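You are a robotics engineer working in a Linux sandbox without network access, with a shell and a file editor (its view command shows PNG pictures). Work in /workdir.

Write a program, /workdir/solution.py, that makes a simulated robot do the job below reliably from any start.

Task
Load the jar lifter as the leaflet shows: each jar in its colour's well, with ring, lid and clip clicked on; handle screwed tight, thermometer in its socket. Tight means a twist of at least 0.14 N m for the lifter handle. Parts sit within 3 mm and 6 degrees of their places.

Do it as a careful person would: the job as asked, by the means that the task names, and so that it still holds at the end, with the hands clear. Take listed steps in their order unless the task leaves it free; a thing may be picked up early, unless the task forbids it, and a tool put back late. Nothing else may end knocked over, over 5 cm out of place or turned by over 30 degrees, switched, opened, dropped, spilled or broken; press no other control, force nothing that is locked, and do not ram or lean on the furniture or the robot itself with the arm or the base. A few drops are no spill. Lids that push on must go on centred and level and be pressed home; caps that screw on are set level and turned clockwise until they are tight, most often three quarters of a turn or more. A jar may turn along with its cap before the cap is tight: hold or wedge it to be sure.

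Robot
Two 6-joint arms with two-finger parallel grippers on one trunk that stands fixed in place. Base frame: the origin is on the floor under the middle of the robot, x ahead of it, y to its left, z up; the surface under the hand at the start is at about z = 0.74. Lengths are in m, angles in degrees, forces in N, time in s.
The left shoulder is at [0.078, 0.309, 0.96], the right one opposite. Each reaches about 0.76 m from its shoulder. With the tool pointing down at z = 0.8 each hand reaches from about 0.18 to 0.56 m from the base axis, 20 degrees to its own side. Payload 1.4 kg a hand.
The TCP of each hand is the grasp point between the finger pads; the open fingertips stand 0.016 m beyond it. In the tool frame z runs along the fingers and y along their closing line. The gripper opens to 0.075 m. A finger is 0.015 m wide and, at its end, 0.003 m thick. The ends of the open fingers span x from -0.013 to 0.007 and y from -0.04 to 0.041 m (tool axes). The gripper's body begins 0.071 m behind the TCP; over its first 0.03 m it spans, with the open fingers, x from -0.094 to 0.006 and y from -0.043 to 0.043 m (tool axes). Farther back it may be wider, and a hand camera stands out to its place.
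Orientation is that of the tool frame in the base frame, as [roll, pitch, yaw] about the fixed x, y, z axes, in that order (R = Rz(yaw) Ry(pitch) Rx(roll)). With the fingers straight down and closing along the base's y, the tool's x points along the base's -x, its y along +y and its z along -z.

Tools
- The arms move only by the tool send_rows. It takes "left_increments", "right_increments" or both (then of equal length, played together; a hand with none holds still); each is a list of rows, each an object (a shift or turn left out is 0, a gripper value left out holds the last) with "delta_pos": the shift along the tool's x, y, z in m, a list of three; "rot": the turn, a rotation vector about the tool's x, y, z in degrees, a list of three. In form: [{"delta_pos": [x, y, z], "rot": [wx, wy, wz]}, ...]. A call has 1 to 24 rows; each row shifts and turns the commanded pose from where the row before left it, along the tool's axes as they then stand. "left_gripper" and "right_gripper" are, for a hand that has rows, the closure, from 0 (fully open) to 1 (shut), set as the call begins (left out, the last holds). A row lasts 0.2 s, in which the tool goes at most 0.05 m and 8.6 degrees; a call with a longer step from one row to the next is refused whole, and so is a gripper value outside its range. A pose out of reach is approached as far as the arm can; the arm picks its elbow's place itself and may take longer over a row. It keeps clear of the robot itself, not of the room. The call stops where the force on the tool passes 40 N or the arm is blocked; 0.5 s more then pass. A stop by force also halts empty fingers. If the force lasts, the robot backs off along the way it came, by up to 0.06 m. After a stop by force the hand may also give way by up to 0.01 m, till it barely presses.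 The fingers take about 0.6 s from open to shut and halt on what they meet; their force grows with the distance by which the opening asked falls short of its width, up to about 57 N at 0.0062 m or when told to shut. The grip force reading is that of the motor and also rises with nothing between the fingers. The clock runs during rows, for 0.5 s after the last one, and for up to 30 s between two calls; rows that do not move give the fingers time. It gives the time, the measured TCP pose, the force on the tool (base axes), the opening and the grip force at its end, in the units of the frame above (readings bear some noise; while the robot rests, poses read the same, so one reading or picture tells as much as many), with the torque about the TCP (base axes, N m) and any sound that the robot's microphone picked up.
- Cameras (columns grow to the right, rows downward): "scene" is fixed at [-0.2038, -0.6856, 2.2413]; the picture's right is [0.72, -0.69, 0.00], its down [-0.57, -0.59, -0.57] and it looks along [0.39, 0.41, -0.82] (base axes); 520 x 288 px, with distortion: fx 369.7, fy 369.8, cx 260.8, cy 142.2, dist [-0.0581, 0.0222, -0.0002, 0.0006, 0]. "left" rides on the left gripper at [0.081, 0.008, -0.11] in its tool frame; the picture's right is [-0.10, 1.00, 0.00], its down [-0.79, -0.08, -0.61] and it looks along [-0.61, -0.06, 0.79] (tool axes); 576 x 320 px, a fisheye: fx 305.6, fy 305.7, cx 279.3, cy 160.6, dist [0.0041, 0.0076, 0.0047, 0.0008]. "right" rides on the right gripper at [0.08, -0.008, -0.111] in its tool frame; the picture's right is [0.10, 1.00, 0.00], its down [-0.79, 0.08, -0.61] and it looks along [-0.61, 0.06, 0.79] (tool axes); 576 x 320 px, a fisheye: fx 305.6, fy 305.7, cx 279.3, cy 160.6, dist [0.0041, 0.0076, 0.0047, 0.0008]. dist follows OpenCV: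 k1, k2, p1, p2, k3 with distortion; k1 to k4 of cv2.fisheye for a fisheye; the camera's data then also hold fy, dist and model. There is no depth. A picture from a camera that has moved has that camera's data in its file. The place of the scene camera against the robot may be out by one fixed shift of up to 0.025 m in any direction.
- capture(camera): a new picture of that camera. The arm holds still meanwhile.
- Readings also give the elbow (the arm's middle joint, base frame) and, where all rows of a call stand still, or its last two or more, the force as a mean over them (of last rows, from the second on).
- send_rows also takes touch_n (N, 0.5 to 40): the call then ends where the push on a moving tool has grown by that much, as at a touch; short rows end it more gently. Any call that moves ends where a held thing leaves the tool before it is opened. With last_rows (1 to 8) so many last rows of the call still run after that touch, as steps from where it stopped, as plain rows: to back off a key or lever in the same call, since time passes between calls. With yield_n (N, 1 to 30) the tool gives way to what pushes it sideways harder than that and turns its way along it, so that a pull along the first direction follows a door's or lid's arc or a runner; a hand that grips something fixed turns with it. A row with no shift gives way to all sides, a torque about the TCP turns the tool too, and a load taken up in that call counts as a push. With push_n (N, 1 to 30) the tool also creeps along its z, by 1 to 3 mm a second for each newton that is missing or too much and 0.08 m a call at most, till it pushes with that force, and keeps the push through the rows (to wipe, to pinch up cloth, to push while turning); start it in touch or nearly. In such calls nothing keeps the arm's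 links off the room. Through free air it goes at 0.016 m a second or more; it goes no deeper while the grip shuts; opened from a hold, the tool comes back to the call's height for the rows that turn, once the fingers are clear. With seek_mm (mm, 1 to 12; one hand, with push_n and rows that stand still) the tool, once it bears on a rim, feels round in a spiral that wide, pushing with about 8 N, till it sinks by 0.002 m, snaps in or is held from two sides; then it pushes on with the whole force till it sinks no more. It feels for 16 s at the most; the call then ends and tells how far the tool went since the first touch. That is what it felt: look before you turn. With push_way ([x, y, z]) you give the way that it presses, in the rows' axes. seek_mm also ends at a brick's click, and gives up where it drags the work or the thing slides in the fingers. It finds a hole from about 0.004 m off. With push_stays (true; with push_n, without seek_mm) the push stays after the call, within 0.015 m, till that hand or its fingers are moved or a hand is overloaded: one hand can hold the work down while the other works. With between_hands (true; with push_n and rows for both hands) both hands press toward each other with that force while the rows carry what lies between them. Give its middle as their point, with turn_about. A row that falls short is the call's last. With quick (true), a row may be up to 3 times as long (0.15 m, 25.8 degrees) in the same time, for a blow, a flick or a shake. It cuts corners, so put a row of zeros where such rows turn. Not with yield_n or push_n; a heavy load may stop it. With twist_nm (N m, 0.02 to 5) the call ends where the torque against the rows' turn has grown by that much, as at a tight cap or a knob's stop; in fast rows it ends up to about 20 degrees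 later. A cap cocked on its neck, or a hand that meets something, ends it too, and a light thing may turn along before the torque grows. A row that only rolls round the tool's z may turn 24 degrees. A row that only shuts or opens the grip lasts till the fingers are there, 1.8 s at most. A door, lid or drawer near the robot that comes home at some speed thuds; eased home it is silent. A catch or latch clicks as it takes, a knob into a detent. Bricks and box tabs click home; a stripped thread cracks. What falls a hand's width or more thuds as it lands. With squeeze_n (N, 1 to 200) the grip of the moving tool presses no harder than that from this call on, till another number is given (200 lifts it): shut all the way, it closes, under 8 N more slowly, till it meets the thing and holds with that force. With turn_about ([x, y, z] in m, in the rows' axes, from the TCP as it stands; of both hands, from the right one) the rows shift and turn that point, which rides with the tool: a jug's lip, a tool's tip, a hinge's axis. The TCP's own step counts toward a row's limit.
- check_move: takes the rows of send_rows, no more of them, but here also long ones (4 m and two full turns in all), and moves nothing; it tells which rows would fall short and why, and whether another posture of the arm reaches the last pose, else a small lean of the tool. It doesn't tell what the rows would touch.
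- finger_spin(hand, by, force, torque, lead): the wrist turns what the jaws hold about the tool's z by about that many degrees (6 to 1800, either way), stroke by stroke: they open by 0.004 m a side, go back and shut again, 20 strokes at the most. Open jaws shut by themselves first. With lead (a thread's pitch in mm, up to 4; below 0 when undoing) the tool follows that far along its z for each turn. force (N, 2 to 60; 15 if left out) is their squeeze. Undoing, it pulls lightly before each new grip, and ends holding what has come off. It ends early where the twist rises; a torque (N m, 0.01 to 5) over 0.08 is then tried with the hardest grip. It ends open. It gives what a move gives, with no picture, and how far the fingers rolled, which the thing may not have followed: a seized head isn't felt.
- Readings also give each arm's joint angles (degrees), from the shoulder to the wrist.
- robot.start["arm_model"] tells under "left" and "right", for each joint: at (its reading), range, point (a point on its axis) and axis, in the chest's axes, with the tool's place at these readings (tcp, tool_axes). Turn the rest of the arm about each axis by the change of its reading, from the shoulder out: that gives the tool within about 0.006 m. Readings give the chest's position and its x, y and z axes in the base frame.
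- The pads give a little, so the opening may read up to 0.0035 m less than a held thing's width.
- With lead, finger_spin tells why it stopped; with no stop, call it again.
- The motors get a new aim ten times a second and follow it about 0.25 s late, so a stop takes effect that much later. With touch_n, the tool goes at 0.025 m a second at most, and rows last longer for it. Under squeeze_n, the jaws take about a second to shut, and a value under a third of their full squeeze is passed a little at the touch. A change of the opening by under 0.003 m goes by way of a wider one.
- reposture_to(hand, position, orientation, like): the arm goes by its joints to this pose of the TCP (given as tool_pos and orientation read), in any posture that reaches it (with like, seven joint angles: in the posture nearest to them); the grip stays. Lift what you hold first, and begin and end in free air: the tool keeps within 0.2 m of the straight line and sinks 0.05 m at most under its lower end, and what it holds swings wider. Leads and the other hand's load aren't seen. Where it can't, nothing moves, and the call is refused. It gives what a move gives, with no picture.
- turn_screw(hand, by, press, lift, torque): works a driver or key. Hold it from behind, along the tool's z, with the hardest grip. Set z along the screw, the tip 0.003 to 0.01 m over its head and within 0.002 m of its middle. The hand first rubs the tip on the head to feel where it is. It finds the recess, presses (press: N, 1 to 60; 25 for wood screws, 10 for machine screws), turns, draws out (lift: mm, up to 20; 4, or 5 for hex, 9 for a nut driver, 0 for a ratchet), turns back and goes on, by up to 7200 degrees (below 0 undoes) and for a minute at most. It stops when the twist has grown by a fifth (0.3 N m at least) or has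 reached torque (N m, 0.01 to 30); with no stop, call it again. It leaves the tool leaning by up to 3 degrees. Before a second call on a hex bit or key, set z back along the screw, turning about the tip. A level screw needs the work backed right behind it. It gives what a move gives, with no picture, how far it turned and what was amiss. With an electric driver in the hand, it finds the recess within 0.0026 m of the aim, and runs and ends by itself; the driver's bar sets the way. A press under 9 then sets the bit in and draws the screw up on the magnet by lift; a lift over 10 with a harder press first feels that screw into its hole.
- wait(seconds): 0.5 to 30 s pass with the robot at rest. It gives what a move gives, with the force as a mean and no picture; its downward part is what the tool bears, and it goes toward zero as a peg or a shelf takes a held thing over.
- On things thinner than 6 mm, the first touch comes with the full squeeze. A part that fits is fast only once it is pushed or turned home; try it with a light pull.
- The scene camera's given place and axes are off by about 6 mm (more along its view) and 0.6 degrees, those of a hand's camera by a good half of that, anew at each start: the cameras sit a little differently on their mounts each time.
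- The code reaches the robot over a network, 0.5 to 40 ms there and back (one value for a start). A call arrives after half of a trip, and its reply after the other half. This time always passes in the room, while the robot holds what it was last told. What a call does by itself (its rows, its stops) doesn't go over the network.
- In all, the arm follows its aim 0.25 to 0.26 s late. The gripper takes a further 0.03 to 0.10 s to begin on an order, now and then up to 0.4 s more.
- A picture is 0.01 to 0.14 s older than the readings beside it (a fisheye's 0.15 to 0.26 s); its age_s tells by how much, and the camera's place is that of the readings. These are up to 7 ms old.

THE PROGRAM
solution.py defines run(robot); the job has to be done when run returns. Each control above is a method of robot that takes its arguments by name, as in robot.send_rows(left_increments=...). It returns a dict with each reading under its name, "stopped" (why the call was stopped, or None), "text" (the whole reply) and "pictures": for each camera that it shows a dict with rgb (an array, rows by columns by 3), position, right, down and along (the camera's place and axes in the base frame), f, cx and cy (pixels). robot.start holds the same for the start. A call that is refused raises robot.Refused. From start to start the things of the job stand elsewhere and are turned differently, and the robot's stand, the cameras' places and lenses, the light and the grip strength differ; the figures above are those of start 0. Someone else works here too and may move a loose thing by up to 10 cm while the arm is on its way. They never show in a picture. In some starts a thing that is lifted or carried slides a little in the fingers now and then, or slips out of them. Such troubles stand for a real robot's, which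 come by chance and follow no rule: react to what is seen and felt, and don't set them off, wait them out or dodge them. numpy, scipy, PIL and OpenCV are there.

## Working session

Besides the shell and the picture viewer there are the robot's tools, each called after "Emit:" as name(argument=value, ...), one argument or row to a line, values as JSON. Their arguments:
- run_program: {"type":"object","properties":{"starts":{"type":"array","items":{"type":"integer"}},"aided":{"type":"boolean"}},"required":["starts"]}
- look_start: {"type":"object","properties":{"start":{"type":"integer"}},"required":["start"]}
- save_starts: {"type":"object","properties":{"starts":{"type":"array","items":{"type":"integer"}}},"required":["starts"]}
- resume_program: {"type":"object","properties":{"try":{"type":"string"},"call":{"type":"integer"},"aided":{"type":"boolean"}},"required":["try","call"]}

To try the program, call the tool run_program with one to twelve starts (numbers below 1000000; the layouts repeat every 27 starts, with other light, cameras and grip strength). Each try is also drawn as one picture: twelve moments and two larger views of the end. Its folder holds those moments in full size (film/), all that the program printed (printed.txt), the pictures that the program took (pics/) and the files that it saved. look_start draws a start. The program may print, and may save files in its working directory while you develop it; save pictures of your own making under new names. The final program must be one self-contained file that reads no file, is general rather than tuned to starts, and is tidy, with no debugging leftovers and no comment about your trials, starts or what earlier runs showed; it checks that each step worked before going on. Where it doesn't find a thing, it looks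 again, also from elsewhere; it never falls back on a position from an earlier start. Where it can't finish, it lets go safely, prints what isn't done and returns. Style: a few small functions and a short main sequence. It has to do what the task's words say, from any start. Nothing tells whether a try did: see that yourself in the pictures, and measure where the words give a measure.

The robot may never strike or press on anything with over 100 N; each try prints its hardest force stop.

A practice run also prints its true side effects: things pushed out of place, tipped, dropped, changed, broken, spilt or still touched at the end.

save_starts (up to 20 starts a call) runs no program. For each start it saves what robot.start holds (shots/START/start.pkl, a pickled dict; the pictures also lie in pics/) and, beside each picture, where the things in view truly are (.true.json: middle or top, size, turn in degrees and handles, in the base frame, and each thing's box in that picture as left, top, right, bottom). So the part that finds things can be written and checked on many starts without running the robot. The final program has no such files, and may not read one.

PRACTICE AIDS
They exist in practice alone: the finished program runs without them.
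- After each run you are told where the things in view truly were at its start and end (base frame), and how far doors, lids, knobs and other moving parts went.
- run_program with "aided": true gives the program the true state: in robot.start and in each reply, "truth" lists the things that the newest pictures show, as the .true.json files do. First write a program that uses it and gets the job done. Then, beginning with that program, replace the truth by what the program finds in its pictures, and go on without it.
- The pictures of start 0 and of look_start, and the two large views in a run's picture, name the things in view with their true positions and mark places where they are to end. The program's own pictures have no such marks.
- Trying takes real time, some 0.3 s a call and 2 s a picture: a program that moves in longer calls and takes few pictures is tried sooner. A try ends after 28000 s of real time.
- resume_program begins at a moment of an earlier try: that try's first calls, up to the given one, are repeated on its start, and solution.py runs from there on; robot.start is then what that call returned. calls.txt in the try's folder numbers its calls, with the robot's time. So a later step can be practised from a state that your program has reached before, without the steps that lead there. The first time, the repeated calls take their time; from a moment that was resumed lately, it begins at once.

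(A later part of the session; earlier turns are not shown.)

```bash
cd /workdir && cat src/j_skills.py src/k_fit.py src/l_job.py
```

```text
# ------------------------------------------------------------------------------------- handling


def approach(arm, thing, tool, opening):
    """Bring a hand to a pose that is given in a thing's frame, looking on the way."""
    arm.other.travel(arm.other.home)
    arm.travel(backed(thing.pose() @ tool), opening)
    watch(arm, thing)
    arm.glide(raised(thing.pose() @ tool, 20 if thing.extent < 55 or opening < 40 else 35))
    watch(arm, thing)
    arm.glide(thing.pose() @ tool, 4)
    for n in range(3):
        twitched = arm.settle(thing.pose() @ tool, [1.3, 1.3, 0.8, 2, 2, 3], tries=4)
        if n and not twitched:
            break
        arm.look(thing)


def clasp(arm, width, squeeze):
    """Shut the fingers; False if they don't meet something of this width."""
    arm.grip(0, squeeze)
    return abs(arm.opening + 1 - width) < 3.5


def pick(part, grasp, chances=0):
    """Take a part up; chances is how often the arm may try to fit it by this grasp."""
    arm = grasp.arm
    approach(arm, part, grasp.tool, grasp.hold.opening)
    if not clasp(arm, grasp.hold.width, 20 if part.kind == "ring" else 200):
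        raise Setback(f"the fingers missed the {part.kind}")
    centring = arm.pose() @ shift(y=-(inverse(arm.pose()) @ part.pose() @ grasp.tool)[1, 3]) @ inverse(arm.pose())
    arm.held, arm.chances = part.put(arm, centring @ part.pose(), [1.5, 0.4, 1.5, 1.5, 3, 1.5], arm.pose()), chances
    arm.glide(shift(z=45) @ arm.pose(), 5)
    watch(arm)


def let_go(arm):
    arm.send([arm.joints])
    arm.grip(min(75, arm.opening + 11))


def release(arm, pose, spread, eye):
    """Let go of the held part, which should then rest at this pose, and draw back; True if it is seen there."""
    part, arm.held = arm.held.put(arm.world, pose, spread), None
    let_go(arm)
    arm.glide(raised(arm.pose(), 30), 5)
    seen = eye.look(arm.world.lifter, part)[1]
    arm.glide(arm.pose() @ shift(z=-45))
    return eye.look(arm.world.lifter, part)[1] or seen


def put_down(arm, leans=None):
    """Set the held part on the table, where it is easy to take up again at these leans."""
    part = arm.held
    over = shift(z=max(0, -moved(inverse(arm.grasp()), probes(0)[:8])[:, 2].min()))
    places = (spun(arm, over @ place) for place in free_places(part))
    options = [(cost / 3 + min(9, best_grasp(part, inverse(over) @ pose, leans).cost if leans else 0), pose)
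               for cost, pose in itertools.islice((place for place in places if place[0] < 9), 40)]
    if not options:
        raise Setback(f"there is no place to put the {part.kind}")
    pose = cheapest(options)[1]
    arm.other.travel(arm.other.home)
    arm.travel(shift(z=35) @ pose @ inverse(arm.grasp()))
    watch(arm)
    arm.glide(shift(z=-1) @ pose @ inverse(arm.grasp()), 3, free=False)
    release(arm, shift(*spot(part.pose() - pose)[:2]) @ inverse(over) @ pose, [3, 3, 0.1, 0.1, 0.1, 0.1], arm)
    watch(arm, part.lay(part.pose(), 5))


def rake(thing):
    """Push a thing nearer with the fingertips, with no more force than it takes, and see where it has got to."""
    thing.shoves += 1
    cost, tool, shove, arm = cheapest(best_shove(arm, thing) for arm in thing.world.arms)
    if cost > remoteness(thing, shove) + 40:
        raise Setback(f"the {thing.kind} can't be drawn nearer")
    approach(arm, thing, inverse(thing.pose()) @ tool, 0)
    start, way, gone, force = arm.pose(), shove / size(shove), 0, 0
    while gone < size(shove) and force < 14:
        arm.follow([arm.joints_to(shift(*way * (gone + 5)) @ start) + arm.windup(force * way, spot(arm.pose()))], free=False)
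        before, gone = gone, max(gone, spot(arm.pose() - start) @ way)
        force += gone < before + 2
    arm.glide(shift(*-4 * way) @ arm.pose(), 2, free=False)
    recover(thing.world)


def uncover(part):
    """Make room for a grasp: move the thing that is most in its way, or else draw the part nearer."""
    others = [thing for thing in part.world.loose(HOLDS) if thing is not part]
    if part.kind in LYING or part.shoves > 1:
        others += [thing for kind, most in (("block", 1), ("lifter", 4)) for thing in part.world.loose([kind]) if thing.shoves < most]
    grasp = best_grasp(part, part.pose(), skip=others)
    hand = moved(part.pose() @ grasp.tool, probes(grasp.hold.opening))
    others.sort(key=lambda thing: thing.gap(moved(inverse(thing.pose()), hand)).min())
    for other in burdens(part) + others[:3] * (grasp.cost < NEVER).item():
        if other.kind not in HOLDS:
            return rake(other)
        grasp = best_grasp(other, other.pose())
        if grasp.cost < NEVER:
            return pick(other, grasp)
    rake(part)


def take_up(world, seat):
    """Take up a part for a seat: by a grasp that can fit it if there is a good one, or else to set it down better."""
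    parts = world.loose([seat.kind])
    parts = [part for part in parts if size(spot(part.pose() - seat.pose())) < 40] or parts
    if not parts:
        raise Setback(f"no {seat.kind} is to be seen")
    leans = leans_at(parts[0], seat.pose())
    least = min(costs.min() for costs in leans.values())
    if least == NEVER:
        return rake(world.lifter)
    for prior, limit, chances in ((leans, least + 1.5 + seat.detours, 2), (None, NEVER, 0)):
        grasps = [(best_grasp(part, part.pose(), prior), part) for part in parts if not burdens(part)]
        for grasp, part in sorted(grasps, key=lambda pair: pair[0].cost):
            if grasp.cost < limit:
                seat.detours += not chances
                return pick(part, grasp, chances)
    uncover(min(parts, key=remoteness))


def withdraw(arm):
    """Take a hand clear of the work; it keeps a part that it still holds."""
    if arm.held:
        part, arm.held = arm.held, None
        arm.send([arm.joints] * 8)
        if arm.opening > 1.5:
            arm.held = part
        else:
            part.lay(shift(*spot(part.pose())[:2]) @ LYING.get(part.kind, np.eye(4)), 5)
    elif arm.opening > 1.5:
        let_go(arm)
    arm.glide(shift(z=35) @ arm.pose(), 4, free=False)
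    arm.travel(arm.home)


def recover(world):
    for arm in sorted(world.arms, key=lambda arm: bool(arm.held)):
        withdraw(arm)
    survey(world)


# -------------------------------------------------------------------------------------- fitting

TIGHT = 0.2  # N m as read; this leaves room for the joints' friction


def aim(arm, seat, look):
    """Bring the held part to where a dip of the shoulder takes it onto its seat."""
    for _ in range(3):
        look()
        if seat.height(arm.held) < seat.entry + 1:
            arm.glide(shift(z=seat.entry + 6 - seat.height(arm.held)) @ arm.pose(), 2)
            look()
        hover = arm.frames_at(arm.dipped(arm.joints_to(seat.tool(arm, seat.entry)), -4))[6]
        aside, spin = 1.5 if seat.kind in LYING else 0.7, 3 if seat.kind == "clip" else 15
        if not arm.settle(hover, [aside, aside, 2.5, 1.8, 1.8, spin], arm.grasp(), 4):
            return


def rub(arm, seat, force):
    """Slide the held part round in a spiral, so lightly that it drops into its seat in passing."""
    radii = np.linspace(1, 5 if seat.kind in LYING else 3, 44)
    spiral = shift(*spot(turn("z", 42 * np.arange(44)) @ shift(radii)).T)
    path = arm.joints_to(spiral @ seat.tool(arm, min(seat.height(arm.held), seat.entry)))
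    arm.follow(path + arm.windup([0, 0, -force], spot(arm.held.pose())), free=False)


def catch_thread(arm, seat, look):
    """Turn the handle on its stud; True if it then withstands a light pull."""
    start = seat.spin
    for turned in (20, 40, 60):
        seat.spin = start @ turn("z", -turned)
        arm.glide(seat.tool(arm, 2), 4, free=False)
    arm.glide(seat.tool(arm, seat.entry + 4), 1.5, free=False)
    seat.spin = start
    look()
    return seat.height(arm.held) < seat.entry - 1.5


def press_home(arm, seat, look):
    """Lower the held part and press on it; True if it is down, and if a clip has clicked."""
    arm.glide(seat.tool(arm, -3), 1.5, free=False)
    for force in np.linspace(0, seat.push, 2 + seat.push // 6)[1:]:
        if "snap" not in arm.heard:
            arm.press(force, spot(arm.held.pose()))
    return "snap" in arm.heard if seat.kind == "clip" else abs(seat.height(arm.held)) < min(6, seat.entry / 2)


def feel_in(arm, seat, things, eye):
    """Dip and rub the held part on its seat; True once it is in."""
    part, arm.heard = arm.held, ""
    finish = catch_thread if part.kind == "handle" else press_home

    def look():
        for hand in dict.fromkeys([arm, eye]):
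            hand.look(*things)

    def entered():
        if eye is not arm:
            part.jolt(0.4)
            eye.look(*things)
        return seat.height(part) < seat.entry - 2.5 and seat.miss(part) < 5

    for force in (1, 0.6, 1.4, 0.8, 0.3):
        aim(arm, seat, look)
        if seat.miss(part) < 5:
            arm.follow(arm.dipped(arm.joints, np.linspace(2, seat.height(part) - seat.entry + 7, 6)), free=False)
            if (entered() or rub(arm, seat, force) or entered()) and finish(arm, seat, look):
                return True
            arm.glide(shift(z=seat.entry + 6 - seat.height(part)) @ arm.pose(), 2)
    return False


def inspect(arm, seat, part):
    """Look at a part from two sides; True if it sits in its place."""
    part.put(part.base, seat.pose(), [2, 2, 3, 4, 4, 0.01])
    things = [*dict.fromkeys([arm.world.lifter, seat.base, part])]
    return observe(arm, spot(seat.pose() @ shift(z=seat.entry)), things) and seat.holds(part)


def insert(arm, seat):
    """Put the held part in its seat. The other hand watches a rod's foot, or a seat that the part hides."""
    part, arm.chances = arm.held, arm.chances - 1
    things = [*dict.fromkeys([arm.world.lifter, seat.base, part])]
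    cost, pose = spun(arm, seat.pose(), 10 * (part.kind == "handle"))
    if cost == NEVER:
        raise Setback(f"the {part.kind} can't be fitted as it is held")
    seat.spin = inverse(seat.pose()) @ pose
    arm.other.travel(arm.other.home)
    arm.travel(seat.tool(arm, seat.entry + 25))
    eye = arm if watch(arm, *things[:-1]) and part.kind not in LYING else arm.other
    arm.glide(seat.tool(arm, seat.entry + 7), 4)
    if eye is not arm and not observe(eye, spot(seat.pose() @ shift(z=seat.entry)), things):
        raise Setback(f"the {part.kind} isn't seen over its seat")
    if not feel_in(arm, seat, things, eye):
        raise Setback(f"the {part.kind} won't go into its seat")
    proud = 4.5 * (part.kind == "handle")
    seat.part = part if part.kind in ("handle", "clip") else None
    seen = release(arm, seat.pose() @ shift(z=proud), [1.5, 1.5, 2.5, 4, 4, 0.01], eye)
    if not (seat.part or seen and seat.holds(part) or inspect(eye, seat, part)):
        raise Setback(f"the {part.kind} doesn't sit right")
    seat.take(part, proud)


def stroke(arm, seat, tool, span, squeeze):
    """Turn the handle clockwise, with a grip that slips before the lifter turns; tells the twist at the end."""
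    handle, twists = seat.part, []
    arm.glide(seat.pose() @ tool, 10)
    watch(arm, seat.base, handle)
    arm.settle(handle.pose() @ tool, [1, 1, 2, 2, 2, 5], tries=3)
    if not clasp(arm, holds("handle")[0].width, squeeze):
        seat.part = None
        handle.put(arm.world, handle.pose(), 1)
        raise Setback("the fingers missed the handle")
    for turned in (span - 54, span - 36, span - 18, span):
        arm.glide(handle.pose() @ turn("z", -turned) @ tool, free=False)
        twists.append(arm.reply[arm.side + "_torque"][2])
    let_go(arm)
    seat.take(handle, max(0, seat.height(handle) - span / 400))
    return np.mean(twists)


def tighten(world, seat):
    """Screw the handle down, in the longest strokes that an arm makes with ease; grip harder while it slips."""
    hold, options, squeeze = holds("handle")[0], [], 20
    seat.take(seat.part, np.clip(seat.height(seat.part), 0, 4.5))
    for arm in world.arms:
        costs = efforts(arm, seat.pose() @ hold.tools, hold.opening, hold.fitting, [seat.part])
        for steps in (21, 18, 15, 12):
            cost = swept(costs, steps)
            options.append((cost.min() + 20 / steps, arm, hold.tools.reshape(-1, 4, 4)[cost.argmin()], 6 * steps))
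    cost, arm, tool, span = cheapest(options)
    if cost == NEVER:
        raise Setback("the handle is out of reach")
    arm.other.travel(arm.other.home)
    arm.travel(raised(seat.pose() @ tool, 40), hold.opening)
    watch(arm, world.lifter, seat.part)
    for _ in range(2700 // span):
        twist = stroke(arm, seat, tool, span, squeeze)
        squeeze += 2 * (twist > TIGHT / 2)
        if twist > TIGHT:
            break
    arm.glide(raised(arm.pose(), 40), 5)
    if twist <= TIGHT or not inspect(arm, seat, seat.part):
        raise Setback("the handle doesn't get tight")


# -------------------------------------------------------------------------------------- the job


def advance(world, seat):
    """Take the next step toward filling a seat."""
    arm = next((arm for arm in world.arms if arm.held), None)
    for part in world.loose([seat.kind]):
        if part.kind == "handle" and part.pose()[2, 2] > 0.9:  # only its stud keeps a handle upright
            seat.part = part
    if seat.part:
        if seat.kind == "handle":
            tighten(world, seat)
        seat.take(seat.part)
        seat.done = True
    elif arm and arm.chances:
        insert(arm, seat)
    elif arm:
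        put_down(arm, leans_at(arm.held, seat.pose()) if arm.held.kind == seat.kind else None)
    elif remoteness(world.lifter) > 555 and world.lifter.shoves < 4:
        rake(world.lifter)
    else:
        take_up(world, seat)


def fill(world, seat):
    """Work on a seat until it is done, starting afresh after each setback; False if it can't be done."""
    setbacks, shaken = 0, False
    for _ in range(40):
        try:
            if shaken:
                recover(world)
            shaken = False
            advance(world, seat)
        except Setback as setback:
            print("Setback:", setback)
            setbacks, shaken = setbacks + 1, True
        if seat.done or setbacks > 8:
            break
    return seat.done


def get_bearings(world):
    """Calibrate the arms and find the things, beginning anew if the lifter is moved meanwhile."""
    prior = world.state, world.cov, list(world.things)
    for _ in range(5):
        try:
            calibrate(world)
            survey(world)
            return True
        except Setback as setback:
            print("Setback:", setback)
            world.state, world.cov, world.things[:] = prior
    return False


def clear_away(world):
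    """Set down what is still held, and take both hands away."""
    for arm in world.arms * 2:
        try:
            if arm.held:
                put_down(arm)
            withdraw(arm)
        except Setback as setback:
            print("Setback:", setback)


def run(robot):
    world = World()
    for side in SHOULDER:
        Arm(robot, world, side)
    going = get_bearings(world)
    seats = seats_in_order(world)
    try:
        for seat in seats:
            going = going and fill(world, seat)
    finally:
        clear_away(world)
        undone = [f"{seat.kind} on the {seat.base.kind}" for seat in seats if not seat.done]
        print("Not done: " + ", ".join(undone) if undone else "The lifter is loaded.")
```

```bash
cd /workdir && cat exp/dev.py exp/common.py exp/none.py mk; cat tools/sm.py tools/lg.sh; ls runs | tail -15
```

```text
# ---- dev tail
import pickle, sys, traceback, copyreg, time, gzip
np.set_printoptions(precision=1,suppress=True,linewidth=200,floatmode='fixed',legacy='1.25')
FRUITS={k:v[0] for k,v in JARS.items()}
KIND={'jar lifter':'lifter','bottled plum jar':'plum jar','bottled apricot jar':'apricot jar','bottled gooseberry jar':'gooseberry jar','rubber ring':'ring','bottling lid':'lid','spring clip':'clip','lifter handle':'handle','bottling thermometer':'thermometer','ring board':'board','drilled block':'block'}
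def true_pose(t):
    c=np.array(t['centre'])*1000-[0,0,TABLE];k=KIND[t['name']]
    return shift(*c)@turn('z',t['yaw'])@turn('x',t['tilt'] if k in('handle','thermometer') and t['tilt']>60 else 0)@shift(z=-t['size'][2]*500)
def objects(w): return [w]+w.arms+[a.body for a in w.arms]+[a.fingers for a in w.arms]+w.things[:1]+w.stock
def freeze(w):
    O=objects(w);ids={id(o):i for i,o in enumerate(O)}
    A=[{k:(ids.get(id(v)) if k=='held' else v) for k,v in vars(a).items() if k not in('robot','world','body','fingers','reply')} for a in w.arms]
    T=[{k:(ids.get(id(v),0) if k=='base' else v) for k,v in vars(t).items() if k not in('world','solids','skin')} for t in O[3:]]
    return dict(state=w.state,cov=w.cov,arms=A,all=T,known=[ids[id(t)] for t in w.things],rng=w.random.bit_generator.state)
def unfreeze(d,robot):
    w=World();A=[Arm(robot,w,s) for s in SHOULDER];O=objects(w)
    for a,v in zip(A,d['arms']): vars(a).update(v);a.held=O[v['held']] if v['held'] else None;a.body.solids=gripper(round(a.opening))
    for t,v in zip(O[3:],d['all']): vars(t).update(v);t.base=O[v['base']]
    w.state,w.cov,w.things=d['state'],d['cov'],[O[i] for i in d['known']];w.random.bit_generator.state=d['rng'];return w
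def nm(a):
    if isinstance(a,Thing): return a.kind+('%d'%(a.world.stock.index(a)%3) if a.kind in('ring','lid','clip') else '')
    if isinstance(a,Hand): return a.side[0].upper()
    if isinstance(a,Picture): return 'pic'+nm(a.hand)
    if isinstance(a,Grasp): return '<%s w%d lean%.0f c%.1f>'%(nm(a.arm),a.hold.width,angle(-a.tool[2,0],-a.tool[2,2]),a.cost)
    if isinstance(a,Seat): return '['+a.kind+'/'+a.base.kind[:4]+']'
    if isinstance(a,np.ndarray): return str(spot(a).round().astype(int)) if a.shape==(4,4) else str(a) if a.size<9 else '..'
    if isinstance(a,(list,tuple)): return '('+' '.join(map(nm,a))+')' if len(a)<6 else '..'
    return '%.2f'%a if isinstance(a,float) else str(a) if isinstance(a,(int,str,bool,np.bool_,type(None))) else ''
def traced(f):
    def g(*a,**k):
        say('>',f.__name__,*map(nm,a))
        try: r=f(*a,**k)
        except Setback as e:
            if not hasattr(e,'told'): e.told=1;say('SETBACK',f.__name__,e)
            raise
        if r is not None: say('<',f.__name__,nm(r))
        return r
    return g
def instrument():
    G=globals()
    for n in 'calibrate survey pick put_down observe insert inspect tighten rake uncover recover release fill clear_away review'.split():
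        if n in G: G[n]=traced(G[n])
    winit=World.__init__
    def winit2(s): winit(s);SPY.w=s
    World.__init__=winit2
    def after(name,f):
        g=G[name]
        def h(*a,**k):
            n=len(SPY.log);r=g(*a,**k);f(r,SPY.log[n:],*a);return r
        G[name]=h
    off=lambda seat,p:step_between(seat.pose(),p.pose())
    F=lambda a,r:np.array(r.get(a.side+'_mean force',r[a.side+'_force']))
    after('aim',lambda r,L,a,seat,*_:say('AIM',off(seat,a.held),'calls',len(L)))
    after('rub',lambda r,L,a,seat,f:say('RUB',f,off(seat,a.held)))
    for n in('press_home','catch_thread'): after(n,lambda r,L,a,seat,*_:say('HOME',r,off(seat,a.held),'Fz',np.array([F(a,l[2])[2] for l in L]),a.heard))
    after('insert',lambda r,L,a,seat:say('SEATED',nm(seat),off(seat,seat.part)))
    after('stroke',lambda r,L,a,s,_,span,sq:say('STROKE',span,sq,[round(100*l[2][a.side+'_torque'][2]) for l in L if l[2][a.side+'_opening']<.034],terr(s.part),terr(s.base).split('at')[-1]))
    after('inspect',lambda r,L,a,seat,p:say('INSPECT',r,off(seat,p)))
    after('approach',lambda r,L,a,t,tool,o:say('AT',step_between(t.pose()@tool,a.pose()),'q',a.joints.round().astype(int),'cant%.0f'%np.degrees(np.arcsin(abs(a.pose()[2,1]))),'droop',a.droop))
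    after('clasp',lambda r,L,a,w,sq:None if r else say('CLASP',w,a.opening))
    after('best_shove',lambda r,L,a,t:say('SHOVE',nm(a),'r%.0f'%remoteness(t),'c%.0f'%r[0],r[2][:2],'tilt%.0f'%np.degrees(np.arccos(-r[1][2,2]))))
    find,sight0,init=Finder.find,sight,Match.__init__;last=[0]
    def init2(s,*a): init(s,*a);last.append(s)
    acc=Match.accept
    def acc2(s): acc(s);s.taken=1
    Match.accept=acc2
    merits=[0];check=Finder.check;Finder.check=lambda s,t:merits.append(check(s,t)) or merits[-1]
    def find2(s,t,*a): del merits[1:];r=find(s,t,*a);del last[:];say('find',nm(t),r,'%.2f'%max(merits),terr(t,SPY.all[-200:]) if r else '');return r
    def sight2(p,t):
        b=t.pose();del last[:];r=sight0(p,t);j=len(last)>1 and hasattr(last[1],'taken');m=last[j]
        if m.seen>.1: say('JOLT m%.2f'%last[0].merit if j else ' see',nm(p.hand),nm(t),r,'m%.2f c%.2f s%.2f z%.1f'%(m.merit,m.colour,m.seen,size(m.z)),step_between(b,t.pose())[:5],terr(t))
        return r
    pinit=Picture.__init__
    def pinit2(s,data,hand):
        pickle.dump(dict(freeze(hand.world),cam=hand.side,pic=data,truth=SPY.truth),gzip.open('snap%04d.pkl'%SPY.n,'wb',1));pinit(s,data,hand)
    Picture.__init__=pinit2
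    Finder.find,G['sight'],Match.__init__=find2,sight2,init2
CAP=1500
class Spy:
    def __init__(s,robot):
        global SPY;SPY=s;s.r=robot;s.start=robot.start;s.Refused=robot.Refused;s.n=0;s.truth=robot.start.get('truth',[]);s.all=list(s.truth);s.w=None;s.t=0;s.log=[]
    def __getattr__(s,name):
        def call(**kw):
            if s.n>=CAP: raise RuntimeError('cap')
            r=getattr(s.r,name)(**kw);s.n+=1;s.t=r.get('time',s.t)
            if name=='capture':
                s.truth=r.get('truth') or [];s.all+=s.truth
            else:
                s.log.append((s.n,kw,{k:v for k,v in r.items() if k not in('pictures','truth')}))
                odd=[l for l in r['text'].split('\n') if 'out of reach' in l or not l.startswith(('left','right','chest','time','stops so','stopped'))]
                if odd or r['stopped']: say('  !!',(r['stopped'] or '')[:90],odd)
            return r
        return call
def say(*a): print('[%d]'%SPY.n,' '.join(' '.join('%.2f'%x if isinstance(x,float) else str(x) for x in a).split(' ')).replace('True','T').replace('False','F').replace('   ',' ').replace('  ',' ').replace('  ',' ').replace('[ ','['),file=open('log.txt','a'))
def terr(th,truth=None):
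    T=[t for t in (truth or SPY.truth) if KIND.get(t['name'])==th.kind]
    if not T: return nm(th.pose())
    c=spot(th.pose()@shift(z=T[0]['size'][2]*500));t=min(T,key=lambda t:size(np.array(t['centre'])*1000-[0,0,TABLE]-c));p=np.array(t['centre'])*1000-[0,0,TABLE]
    return 'err%s at%s t%s/%.1f y%.0f'%(c-p,p.round().astype(int),t['tilt'],np.degrees(np.arccos(min(1,th.pose()[2,2]))),t['yaw'])
def from_truth(w,spread=2.):
    TT=[]
    for t in SPY.all[::-1]:
        if t['name'] in KIND and not any(o['name']==t['name'] and np.allclose(o['centre'],t['centre'],atol=0.02) for o in TT): TT.append(t)
    for t in TT:
        k=KIND[t['name']];rod=k in('handle','thermometer');P=true_pose(t)
        if any(o.kind==k and size(spot(o.pose())-spot(P))<20 for o in w.things): continue
        w.things.append(Thing(w,k).put(w,P,[.3,.3,.05,.02,.02,.4] if k=='lifter' else [spread,spread,1,1,1,1] if rod else [spread,spread,.1,.05,.05,1.5 if k in('clip','block','board') else .01],P@shift(z=100*rod)))
main=run
def run(robot):
    instrument()
    try: main(Spy(robot))
    except Exception as e: say('cap' if str(e)=='cap' else traceback.format_exc()[-700:]);print(repr(e))
    pickle.dump(SPY.log,open('log.pkl','wb'));say('cpu',time.process_time())
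def resumed(robot,run,n):
    d=pickle.load(gzip.open('/workdir/runs/%s/snap%04d.pkl'%(run,n)));robot.start=robot.wait(seconds=.5);w=unfreeze(d,robot);SPY.w=w;return w
def tz(kind):
    t=[t for t in SPY.truth if KIND.get(t['name'])==kind];return t and (round(1000*t[0]['foot_top_z'][0]-740),[round(1000*x) for x in t[0]['centre'][:2]],t[0]['tilt'],t[0]['yaw'])

#!/bin/sh
cd /workdir; cat src/[a-y]_*.py exp/dev.py exp/common.py "$@" > solution.py
# sm.py RUN... : one line per seat: calls, picks, aims, setbacks
import sys,re,glob
for run in [r for a in sys.argv[1:] for r in sorted(glob.glob('/workdir/runs/%s*'%a) if '_' not in a else ['/workdir/runs/'+a],key=lambda s:int(s.split('start')[1]))]:
    out=[];cur=None
    for l in open(run+'/log.txt'):
        m=re.match(r'\[(\d+)\] (.*)',l)
        if not m: continue
        n,t=int(m[1]),m[2]
        if t.startswith('> fill'): cur=dict(k=t.split('[')[1][:3],n=n,a=0,p=0,s=0,x='');out.append(cur)
        if not cur: continue
        cur['e']=n;cur['a']+=t.startswith('AIM');cur['p']+=t.startswith('> pick');cur['s']+=t.startswith('STROKE');cur['x']+='r'*t.startswith('RUB')+'K'*t.startswith('> rake')
        if t.startswith('SETBACK'): cur['x']+='!%d'%n if cur['x'].count('!')<3 else '!'
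    print(run.split('/')[-1],' '.join('%s:%d%s%s%s%s'%(c['k'],c['e']-c['n'],'p%d'%c['p'] if c['p']!=1 else '','a%d'%c['a'] if c['a']!=1 else '','s%d'%c['s'] if c['s'] else '',c['x']) for c in out),'=',n)
#!/bin/bash
# lg.sh RUN from to [exclude-regex]
awk -F'[][]' -v a=${2:-0} -v b=${3:-99999} '{if($2~/^[0-9]+$/)n=$2+0; if(n>=a&&n<=b)print}' /workdir/runs/$1/log.txt | grep -Ev "${4:-^\[[0-9]*\] *(see|find)}" | cut -c1-${C:-140}
025_start15
026_start15
027_start15
028_start54
028_start55
028_start56
028_start57
028_start58
028_start60
028_start62
028_start63
028_start64
028_start66
028_start75
028_start76
```

```bash
cd /workdir && python3 tools/sm.py 028; cat src/d_vision.py
```

```text
028_start54 han:372p2a5s13rr plu:33 apr:43 goo:49 rin:32 rin:34 rin:37 lid:34 lid:34 lid:412p2a11K!914rr!1051 cli:50 cli:40 cli:57 the:68r = 1363
028_start55 han:532p2s16KKKK goo:122Kr apr:56 plu:80a3rrr rin:40 rin:438a10r!984rrrrr!1103!1137!!!!!!!! = 1336
028_start56 han:334p2s14Kr goo:84p2!404 apr:46 plu:64a2r rin:329p4a7rrr!694!726!742! rin:50 rin:411p9a0!997!1073!1125!!!!!! = 1383
028_start57 han:490p2s14KKKK goo:812a8!668r!774 = 1372
028_start58 han:264p2s12r goo:41 plu:104p2!386 apr:39 rin:30 rin:47 rin:45 lid:121a5 lid:43 lid:51r cli:32 cli:42 cli:51 the:296a0!1003!1039!1072!!!!!!!! = 1273
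028_start60 han:323p2s12Kr goo:39 apr:76a3rr plu:46 rin:66a2rr rin:32 rin:40 lid:34r lid:43 lid:122p3!782 cli:157p2a4!912rrr cli:54 cli:401p0a0K!1099K!1135K!1193K! = 1500
028_start62 han:312p3s12!87 goo:80p2 plu:41 apr:50 rin:39 rin:44 rin:29 lid:50 lid:52 lid:127K cli:34 cli:55 cli:62 the:123p2r = 1161
028_start63 han:268p2a2s12r goo:47 plu:40 apr:44r rin:44 rin:46 rin:39 lid:186a6r!726 lid:52 lid:46r cli:39 cli:48 cli:52 the:101p2 = 1121
028_start64 han:319p2s12K goo:729!437 = 1116
028_start66 han:279p3s13!95 goo:92p2 plu:48 apr:141p2a2!548 rin:41 rin:66a3rr rin:32 lid:49 lid:85p2 lid:75p2 cli:43 cli:44 cli:57r the:59 = 1178
028_start75 han:283p2a2s15rr goo:45 apr:60 plu:43 rin:34 rin:28 rin:32 lid:56 lid:45 lid:327p0a0K!691KK!780K!812K!K!K!K!K!K! = 1018
028_start76 han:296p3s14!83 apr:84p2 goo:54r plu:68a2r rin:56 rin:35 rin:39 lid:35 lid:56 lid:48 cli:61 cli:45 cli:66 the:169p2Kr = 1181
# ------------------------------------------------------------------------------------- pictures

# A tint is log(red / green), log(green / blue) and log(brightness), shifted so that the table reads WOOD.
# Glare pales a paint, so each is a line from a pale to a deep tint, with a width and a range of brightness.
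WOOD = np.array([0.3, 0.36, 0])
PAINTS = {
    "green": ((-0.03, 0.2), (-0.25, 1.1), 0.06, (-9, 9)),
    "orange": ((0.3, 0.5), (0.68, 0.95), 0.06, (-9, 9)),
    "purple": ((0.17, -0.07), (0.7, -0.5), 0.07, (-9, 9)),
    "apricot": ((0.21, 0.11), (0.54, 0.52), 0.03, (-0.8, 9)),
    "red": ((0.62, 0.27), (1.1, 0.33), 0.08, (-9, 9)),
    "gold": ((0.08, 0.29), (0.25, 0.8), 0.04, (-9, 9)),
    "brown": ((0.28, 0.24), (0.56, 0.51), 0.024, (-9, 9)),
    "steel": ((0, 0), (0.14, 0.17), 0.04, (-0.2, 9)),
    "black": ((-0.02, -0.02), (0.08, 0.06), 0.04, (-9, -0.25)),
    "grey": ((0, 0), (0.1, 0.12), 0.05, (-9, 9)),
}


def blurred(image, sigma):
    return cv2.GaussianBlur(image, (0, 0), sigma)


def lookup(image, pixels):
    u, v = np.moveaxis((pixels + 0.5).astype(np.int32), -1, 0)
    return image[v.clip(0, image.shape[0] - 1), u.clip(0, image.shape[1] - 1)]


class Picture:
    """A hand camera's picture, with maps of its edges' directions and of its paints."""

    def __init__(self, data, hand):
        self.data, self.hand, self.camera = data, copy.copy(hand), hand.camera(hand.world.state)
        self.rgb = blurred(data["rgb"].astype(np.float32), 0.6)
        self.inside = np.pad(np.ones(np.subtract(self.rgb.shape[:2], 8), bool), 4)
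        self.free = self.inside & ~self.cover(hand.pose(), gripper(round(hand.opening))[:6])
        red, green, blue = np.moveaxis(np.log(self.rgb + 10), -1, 0)
        self.tint = np.dstack([red - green, green - blue, (red + green + blue) / 3])
        dx, dy = (cv2.Sobel(self.tint * np.float32([1.5, 1, 1]), -1, *d) / 8 for d in ((1, 0), (0, 1)))
        strength = np.sum(dx * dx + dy * dy, 2, keepdims=True) + 0.05**2
        self.grain = np.dstack([np.sum(dy * dy - dx * dx, 2), -2 * np.sum(dx * dy, 2)]) / strength
        table = self.pixels(np.mgrid[200:650:15, -550:550:15, :1].reshape(3, -1).T)
        table = lookup(self.tint, table[lookup(self.free, table)])
        hand.table_tints += [np.median(table, 0)] if len(table) > 200 else []
        self.tint += np.float32(WOOD - np.median(hand.table_tints or [(0.25, 0.25, 4.6)], 0))
        self.paints = dict.fromkeys(["glass", "any"], self.free * np.uint8(255))

    def project(self, points):
        """Pixels of points that are given in the camera's frame."""
        lens, off = self.data, size(points[..., :2]) + 1e-9
        a = np.minimum(np.arctan2(off, points[..., 2]), 1.4)
        scale = a * np.polyval([*lens["dist"][::-1], 1], a * a) / off
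        return points[..., :2] * scale[..., None] * [lens["f"], lens["fy"]] + [lens["cx"], lens["cy"]]

    def pixels(self, points):
        return self.project(moved(inverse(self.camera), points))

    def cover(self, pose, solids):
        """The pixels on or next to some solids."""
        cover = np.zeros(self.inside.shape, np.uint8)
        for solid in solids:
            outline = self.pixels(moved(pose, np.vstack([solid.skin, solid.edges(np.ones(3))[:, :3]])))
            cv2.fillConvexPoly(cover, cv2.convexHull(outline.round().astype(np.int32)), 1)
        return cv2.dilate(cover, np.ones((7, 7), np.uint8)) > 0

    def paint(self, name):
        """How well each pixel fits a paint, from 0 to 1."""
        if name not in self.paints:
            pale, deep, width, lights = map(np.float32, PAINTS[name])
            colour, way, light = self.tint[..., :2] - pale, deep - pale, self.tint[..., 2]
            aside = size(colour - (colour @ way / (way @ way)).clip(0, 1)[..., None] * way)
            miss = (2 * aside / width - 2).clip(0) ** 2 + ((light - light.clip(*lights)) / 0.2) ** 2
            self.paints[name] = np.uint8(255 * np.exp(-miss.clip(0, 20)) * self.free)
        return self.paints[name] / np.float32(255)

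    def edges_near(self, pixels, normals, reach):
        """How far along each normal the likeliest edge lies, and whether there is one."""
        steps = np.arange(-reach - 0.75, reach + 0.8, 0.25)
        grid = (pixels[:, None] + normals[:, None] * steps[:, None]).astype(np.float32)
        colours = cv2.remap(self.rgb, grid[..., 0], grid[..., 1], cv2.INTER_CUBIC)
        slope, steps = size(colours[:, 4:] - colours[:, :-4]), steps[3:-3]
        before, here, after = slope[:, :-2], slope[:, 1:-1], slope[:, 2:]
        peaks = here * (here >= np.maximum(before, after)) * np.exp(-(steps / reach) ** 2)
        best = np.arange(len(pixels)), peaks.argmax(1)
        fine = (before - after)[best] / np.minimum((before - 2 * here + after)[best], -1e-6) / 8
        return steps[best[1]] + fine.clip(-0.2, 0.2), peaks[best] > 3
```

```bash
cd /workdir && C=150 tools/lg.sh 028_start55 780 1180 '^\[[0-9]*\] *(see|find|JOLT)' | head -90
```

```text
[796] AT [-0.1 -0.9 0.2 1.6 0.1 -0.4] q [-8 48 -12 -39 -9 88] cant0 droop [4.1 1.5 -1.8 0.0 0.1 0.5]
[799] > insert L [plum jar/lift]
[822] AIM [0.8 -0.7 21.3 -1.1 2.4 -168.1] calls 12
[825] RUB 1 [1.5 -0.5 15.9 -0.2 -0.3 -162.0]
[830] AIM [0.9 -1.4 19.9 -0.6 0.0 -162.5] calls 2
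[833] RUB 0.60 [1.9 -1.7 19.5 -0.0 -0.9 -162.0]
[847] AIM [-1.4 0.0 18.5 -0.6 -1.2 -157.7] calls 10
[850] RUB 1.40 [0.3 1.1 9.6 -0.5 0.9 -162.2]
[852] HOME T [0.2 -0.4 1.1 0.2 -0.0 -162.2] Fz [2.9 1.7] 
[852] > release L [430 -14 12] .. L
[858] < release T
[858] SEATED [plum jar/lift] [0.0 -0.0 0.0 0.0 -0.0 -0.0]
[858] < fill T
[858] > fill [ring/goos]
[858] > pick ring0 <R w56 lean25 c0.5> 2
[867] AT [-0.4 -0.2 -0.7 0.0 0.2 -0.0] q [-4 30 28 -70 -23 -62] cant0 droop [0.3 -0.2 -0.5 0.1 -0.3 0.3]
[870] > insert R [ring/goos]
[889] AIM [0.3 0.0 13.2 0.7 -0.2 160.1] calls 8
[892] HOME T [-0.8 0.1 5.0 -0.4 -0.3 161.4] Fz [2.8 4.0] 
[892] > release R [538 -21 84] .. R
[898] < release T
[898] SEATED [ring/goos] [0.0 -0.0 0.0 0.0 0.0 0.0]
[898] < fill T
[898] > fill [ring/apri]
[898] > pick ring2 <R w56 lean-10 c0.2> 2
[907] AT [-1.0 -0.4 -0.2 0.2 0.1 -0.2] q [-6 39 14 -50 10 -74] cant0 droop [-0.7 -0.2 2.1 0.3 -0.2 0.1]
[910] > insert R [ring/apri]
[918] AIM [0.6 0.2 15.1 0.2 0.0 67.9] calls 2
[921] HOME F [-2.3 0.6 7.4 0.3 0.2 66.6] Fz [4.4 5.4] 
[937] AIM [1.2 -0.2 14.6 0.8 1.4 63.0] calls 12
[940] HOME F [-1.9 1.5 7.4 0.7 0.0 65.9] Fz [4.0 4.4] 
[949] AIM [1.3 0.4 15.7 0.2 -0.9 66.9] calls 5
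[952] HOME F [-1.7 -0.6 7.5 0.5 0.3 66.6] Fz [6.9 5.4] 
[961] AIM [0.7 0.1 15.1 0.4 -0.4 67.5] calls 5
[964] RUB 0.80 [0.2 -0.9 9.1 -0.0 0.6 65.8]
[980] AIM [1.2 -1.1 14.3 0.7 1.4 61.9] calls 12
[983] HOME F [0.3 2.4 7.5 0.9 -0.0 66.0] Fz [5.8 4.6] 
[984] SETBACK insert the ring won't go into its seat
[984] > recover 
[992] > survey 
[1020] > insert R [ring/apri]
[1034] AIM [0.7 0.2 14.5 0.9 0.8 64.2] calls 6
[1037] RUB 1 [-1.2 -0.4 8.2 0.1 1.3 65.9]
[1039] HOME F [-1.6 2.5 7.4 0.8 0.2 65.9] Fz [7.5 5.5] 
[1048] AIM [1.1 0.8 15.2 -0.3 -1.3 69.4] calls 5
[1051] RUB 0.60 [-1.4 -0.4 7.9 0.3 0.9 66.3]
[1053] HOME F [-1.6 0.3 7.4 1.1 0.3 66.0] Fz [6.1 5.0] 
[1068] AIM [0.9 -0.0 14.5 1.1 0.9 63.6] calls 10
[1071] RUB 1.40 [-0.9 -0.9 8.1 0.3 0.8 65.9]
[1073] HOME F [-0.8 0.2 7.6 0.9 0.1 65.8] Fz [6.9 6.6] 
[1083] AIM [0.6 0.3 14.5 0.3 -0.9 67.6] calls 6
[1086] RUB 0.80 [-0.1 0.1 9.3 0.3 0.2 66.2]
[1099] AIM [0.5 -0.0 13.5 -0.1 -0.6 67.6] calls 9
[1102] RUB 0.30 [0.7 -0.4 8.8 0.5 0.4 65.8]
[1103] SETBACK insert the ring won't go into its seat
[1103] > recover 
[1109] > survey 
[1137] > put_down R 
[1137] SETBACK put_down there is no place to put the ring
[1137] > recover 
[1142] > survey 
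[1170] > put_down R 
[1170] SETBACK put_down there is no place to put the ring
[1170] > recover 
[1175] > survey 
```

```bash
cd /workdir && C=170 tools/lg.sh 028_start58 975 1010 '^zzz' | head -50; echo; C=150 tools/lg.sh 028_start56 620 1130 '^\[[0-9]*\] *(see|find|JOLT|> survey|> recover)' | head -90
```

```text
[975]  see L lifter T m0.59 c0.49 s0.30 z2.1 [0.0 0.2 0.0 0.0 0.0] err[-13.9 2.4 0.0] at[445 146 21] t0/0.0 y-96
[975]  see L clip1 T m0.72 c0.78 s1.00 z0.8 [-0.1 0.9 -0.3 1.0 0.4] err[-13.6 3.1 -0.1] at[409 94 99] t0/1.1 y-97
[977]  see L lifter T m0.59 c0.53 s0.29 z0.7 [-0.1 -0.0 0.0 -0.0 0.0] err[-14.0 2.3 0.0] at[445 146 21] t0/0.0 y-96
[977]  see L clip1 T m0.73 c0.64 s1.00 z1.0 [-0.1 0.0 -0.0 0.1 -0.0] err[-13.7 3.1 -0.2] at[409 94 99] t0/1.2 y-97
[977] < release T
[977] SEATED [clip/apri] [0.0 0.0 0.0 -0.0 -0.0 -0.0]
[977] < fill T
[977] > fill [thermometer/lift]
[977] > pick thermometer <R w6 lean133 c1.5> 0
[982]  see R thermometer T m0.77 c0.80 s0.82 z1.5 [-0.4 0.2 0.3 -0.1 0.1] err[-10.2 3.0 1.1] at[705 -180 12] t82/84.1 y124
[982]  see R block T m0.67 c0.18 s0.89 z2.0 [-0.2 -0.1 -0.0 0.0 -0.0] err[-12.1 2.3 -0.0] at[625 -100 19] t0/0.1 y-90
[984]  see R thermometer T m0.60 c0.66 s0.76 z1.4 [-0.2 0.1 0.2 -0.1 0.1] err[-10.9 3.0 1.4] at[705 -180 12] t82/84.3 y124
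[984]  see R block T m0.64 c0.00 s0.59 z1.5 [-0.1 0.0 -0.0 0.0 0.0] err[-12.1 2.3 -0.0] at[625 -100 19] t0/0.1 y-90
[990]  see R thermometer T m0.61 c0.74 s0.72 z1.4 [0.0 -0.1 -0.2 0.1 -0.1] err[-10.8 3.0 1.3] at[705 -180 12] t82/84.1 y124
[995]  see R thermometer T m0.57 c0.88 s0.74 z1.4 [-0.0 0.0 0.0 -0.0 0.0] err[-10.8 3.0 1.3] at[705 -180 12] t82/84.1 y124
[1000]  see R thermometer T m0.54 c0.62 s0.73 z2.6 [-0.1 0.0 0.1 -0.0 0.0] err[-10.9 3.0 1.4] at[705 -180 12] t82/84.1 y124
[1000] AT [-0.3 0.9 0.5 -0.0 0.1 -1.0] q [12 73 -38 -86 4 20] cant12 droop [1.7 2.6 6.6 -0.6 -0.6 0.3]
[1003]  see R thermometer T m0.76 c0.90 s0.51 z1.2 [-1.8 -0.4 1.3 -0.5 0.2] err[-10.3 1.4 3.7] at[699 -181 42] t84/86.1 y123
[1003]  see R block T m0.76 c0.09 s0.59 z2.3 [0.0 -0.0 0.0 -0.0 -0.0] err[-12.1 2.3 -0.0] at[625 -100 19] t0/0.1 y-90
[1003] > put_down R 
[1003] SETBACK put_down there is no place to put the thermometer
[1003] > recover 

[622] RUB 1 [4.0 1.4 11.3 -0.3 0.1 138.2]
[633] AIM [1.1 -0.7 15.3 0.6 0.6 137.5] calls 7
[636] RUB 0.60 [2.8 -0.4 13.4 0.1 0.5 137.9]
[652] AIM [1.3 -0.1 14.6 2.7 -1.3 131.0] calls 12
[655] HOME F [4.9 0.7 7.8 -1.2 -0.1 137.6] Fz [3.5 4.5] 
[671] AIM [1.1 -1.7 17.6 4.9 1.0 131.1] calls 12
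[674] HOME F [11.7 -0.0 9.6 -3.3 0.0 138.1] Fz [1.4 4.2] 
[690] AIM [0.4 -1.8 16.4 2.0 0.0 132.2] calls 12
[693] RUB 0.30 [6.3 -0.8 15.4 -1.2 0.0 137.9]
[694] SETBACK insert the ring won't go into its seat
[726] > insert L [ring/goos]
[726] SETBACK insert the ring can't be fitted as it is held
[742]  !! stopped in row 10 (left hand): the held thing left the tool; the commanded pose is now the ['heard: thud']
[742] SETBACK survey the left arm stopped in row 10 (left hand): the held thing left the tool; the commanded pose is now the measured one
[773] > pick ring0 <R w56 lean0 c0.1> 0
[792] AT [-0.0 -0.7 -0.4 -1.8 -0.0 0.5] q [4 46 1 -41 -3 82] cant0 droop [2.3 -5.1 2.0 -0.7 -0.4 -0.1]
[795] > put_down R 
[799] > release R [305 -71 0] .. R
[805] < release T
[806] > pick ring0 <L w56 lean25 c1.8> 2
[816] AT [0.4 -0.6 0.4 0.0 -0.0 -0.2] q [-57 40 15 -80 -2 2] cant0 droop [2.7 -3.8 0.3 -0.2 0.0 -0.0]
[819] > insert L [ring/goos]
[830] AIM [0.7 -0.7 15.3 0.7 -0.2 -178.2] calls 1
[833] HOME T [-0.3 2.4 4.1 -0.3 0.8 -179.8] Fz [2.8 3.9] 
[833] > release L [521 30 84] .. L
[839] > inspect L [ring/goos] ring0
[839] > observe L [520.7 29.7 95.1] (lifter gooseberry jar ring0)
[849] < observe T
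[849] < inspect F
[849] INSPECT F [5.9 -0.5 6.3 0.5 17.2 0.0]
[849] SETBACK insert the ring doesn't sit right
[887] > pick ring0 <L w56 lean60 c2.2> 2
[895] AT [0.6 -0.7 -0.1 -0.3 0.1 -0.2] q [-18 52 -16 -64 -54 -33] cant17 droop [1.2 -0.4 -1.4 0.1 -0.2 0.1]
[898] > insert L [ring/goos]
[913] AIM [1.0 -0.6 14.2 0.4 -0.4 -24.2] calls 4
[916] HOME T [-0.9 -2.0 2.7 -1.3 0.8 -23.6] Fz [1.9 4.0] 
[916] > release L [521 29 84] .. L
[922] < release T
[922] SEATED [ring/goos] [-0.0 0.0 0.0 0.0 0.0 0.0]
[922] < fill T
[922] > fill [ring/apri]
[922] > pick ring2 <R w56 lean20 c0.3> 2
[942] AT [0.2 -0.4 -0.6 -0.2 0.1 0.1] q [11 39 13 -64 -11 -32] cant0 droop [2.0 -5.6 1.5 -0.7 -0.6 0.0]
[945] > insert R [ring/apri]
[963] AIM [0.8 0.8 14.9 -0.5 0.9 165.3] calls 11
[966] HOME T [-0.5 2.3 3.6 -0.7 -0.3 162.2] Fz [1.8 6.7] 
[966] > release R [430 -29 84] .. R
[972] < release T
[972] SEATED [ring/apri] [0.0 0.0 0.0 0.0 -0.0 -0.0]
[972] < fill T
[972] > fill [ring/plum]
[972] > pick ring1 <L w56 lean-10 c1.7> 0
[975]  !! ["left hand out of reach, approached as far as the arm can: row 17 (row 17: the arm would meet the robot's body; short by 0.011 m and 1.0 de
[976]  !! ["left hand out of reach, approached as far as the arm can: row 1 (row 1: the arm would meet the robot's body; short by 0.015 m and 1.0 degr
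[977]  !! ["left hand out of reach, approached as far as the arm can: row 1 (row 1: the arm would meet the robot's body; short by 0.014 m and 2.0 degr
[979]  !! ["left hand out of reach, approached as far as the arm can: row 1 (row 1: the arm would meet the robot's body; short by 0.011 m and 1.0 degr
[981]  !! ["left hand out of reach, approached as far as the arm can: row 1 (row 1: the arm would meet the robot's body; short by 0.007 m and 1.0 degr
[982]  !! ["left hand out of reach, approached as far as the arm can: row 1 (row 1: the arm would meet the robot's body; short by 0.027 m and 0.0 degr
[983]  !! ["left hand out of reach, approached as far as the arm can: row 1 (row 1: the arm would meet the robot's body; short by 0.029 m and 0.0 degr
[984]  !! ["left hand out of reach, approached as far as the arm can: row 1 (row 1: the arm would meet the robot's body; short by 0.041 m and 1.0 degr
[985]  !! ["left hand out of reach, approached as far as the arm can: row 1 (row 1: the arm would meet the robot's body; short by 0.042 m and 1.0 degr
[987]  !! ["left hand out of reach, approached as far as the arm can: row 1 (row 1: the arm would meet the robot's body; short by 0.04 m and 1.0 degre
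[988]  !! ["left hand out of reach, approached as far as the arm can: row 1 (row 1: the arm would meet the robot's body; short by 0.041 m and 1.0 degr
[989]  !! ["left hand out of reach, approached as far as the arm can: row 1 (row 1: the arm would meet the robot's body; short by 0.042 m and 1.0 degr
[990]  !! ["left hand out of reach, approached as far as the arm can: row 1 (row 1: the arm would meet the robot's body; short by 0.042 m and 1.0 degr
[992]  !! ["left hand out of reach, approached as far as the arm can: row 1 (row 1: the arm would meet the robot's body; short by 0.042 m and 1.0 degr
[993]  !! ["left hand out of reach, approached as far as the arm can: row 1 (row 1: the arm would meet the robot's body; short by 0.042 m and 1.0 degr
[994]  !! ["left hand out of reach, approached as far as the arm can: row 1 (row 1: the arm would meet the robot's body; short by 0.041 m and 1.0 degr
[995]  !! ["left hand out of reach, approached as far as the arm can: row 1 (row 1: the arm would meet the robot's body; short by 0.041 m and 1.0 degr
[996] AT [5.3 13.3 82.0 0.7 -0.0 -0.8] q [26 -4 54 -42 -7 39] cant0 droop [0.0 0.0 0.0 0.0 0.0 0.0]
[997] CLASP 56 0.30
[997] SETBACK pick the fingers missed the ring
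[1051] > pick ring1 <L w56 lean-10 c1.7> 2
[1055]  !! ["left hand out of reach, approached as far as the arm can: row 1 (row 1: the arm would meet the robot's body; short by 0.005 m and 0.0 deg
[1057]  !! ["left hand out of reach, approached as far as the arm can: row 1 (row 1: the arm would meet the robot's body; short by 0.007 m and 1.0 deg
[1058]  !! ["left hand out of reach, approached as far as the arm can: row 1 (row 1: the arm would meet the robot's body; short by 0.039 m and 0.0 deg
[1059]  !! ["left hand out of reach, approached as far as the arm can: row 1 (row 1: the arm would meet the robot's body; short by 0.037 m and 0.0 deg
[1060]  !! ["left hand out of reach, approached as far as the arm can: row 1 (row 1: the arm would meet the robot's body; short by 0.037 m and 0.0 deg
[1061]  !! ["left hand out of reach, approached as far as the arm can: row 1 (row 1: the arm would meet the robot's body; short by 0.035 m and 0.0 deg
[1063]  !! ["left hand out of reach, approached as far as the arm can: row 1 (row 1: the arm would meet the robot's body; short by 0.038 m and 0.0 deg
[1064]  !! ["left hand out of reach, approached as far as the arm can: row 1 (row 1: the arm would meet the robot's body; short by 0.037 m and 0.0 deg
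[1065]  !! ["left hand out of reach, approached as far as the arm can: row 1 (row 1: the arm would meet the robot's body; short by 0.036 m and 0.0 deg
[1066]  !! ["left hand out of reach, approached as far as the arm can: row 1 (row 1: the arm would meet the robot's body; short by 0.038 m and 0.0 deg
[1068]  !! ["left hand out of reach, approached as far as the arm can: row 1 (row 1: the arm would meet the robot's body; short by 0.036 m and 0.0 deg
[1069]  !! ["left hand out of reach, approached as far as the arm can: row 1 (row 1: the arm would meet the robot's body; short by 0.037 m and 0.0 deg
[1070]  !! ["left hand out of reach, approached as far as the arm can: row 1 (row 1: the arm would meet the robot's body; short by 0.038 m and 0.0 deg
[1071]  !! ["left hand out of reach, approached as far as the arm can: row 1 (row 1: the arm would meet the robot's body; short by 0.038 m and 0.0 deg
[1072] AT [6.9 5.7 73.7 0.2 -0.0 -0.6] q [24 -2 56 -45 -8 41] cant0 droop [0.0 0.0 0.0 0.0 0.0 0.0]
[1073] CLASP 56 0.00
[1073] SETBACK pick the fingers missed the ring
```

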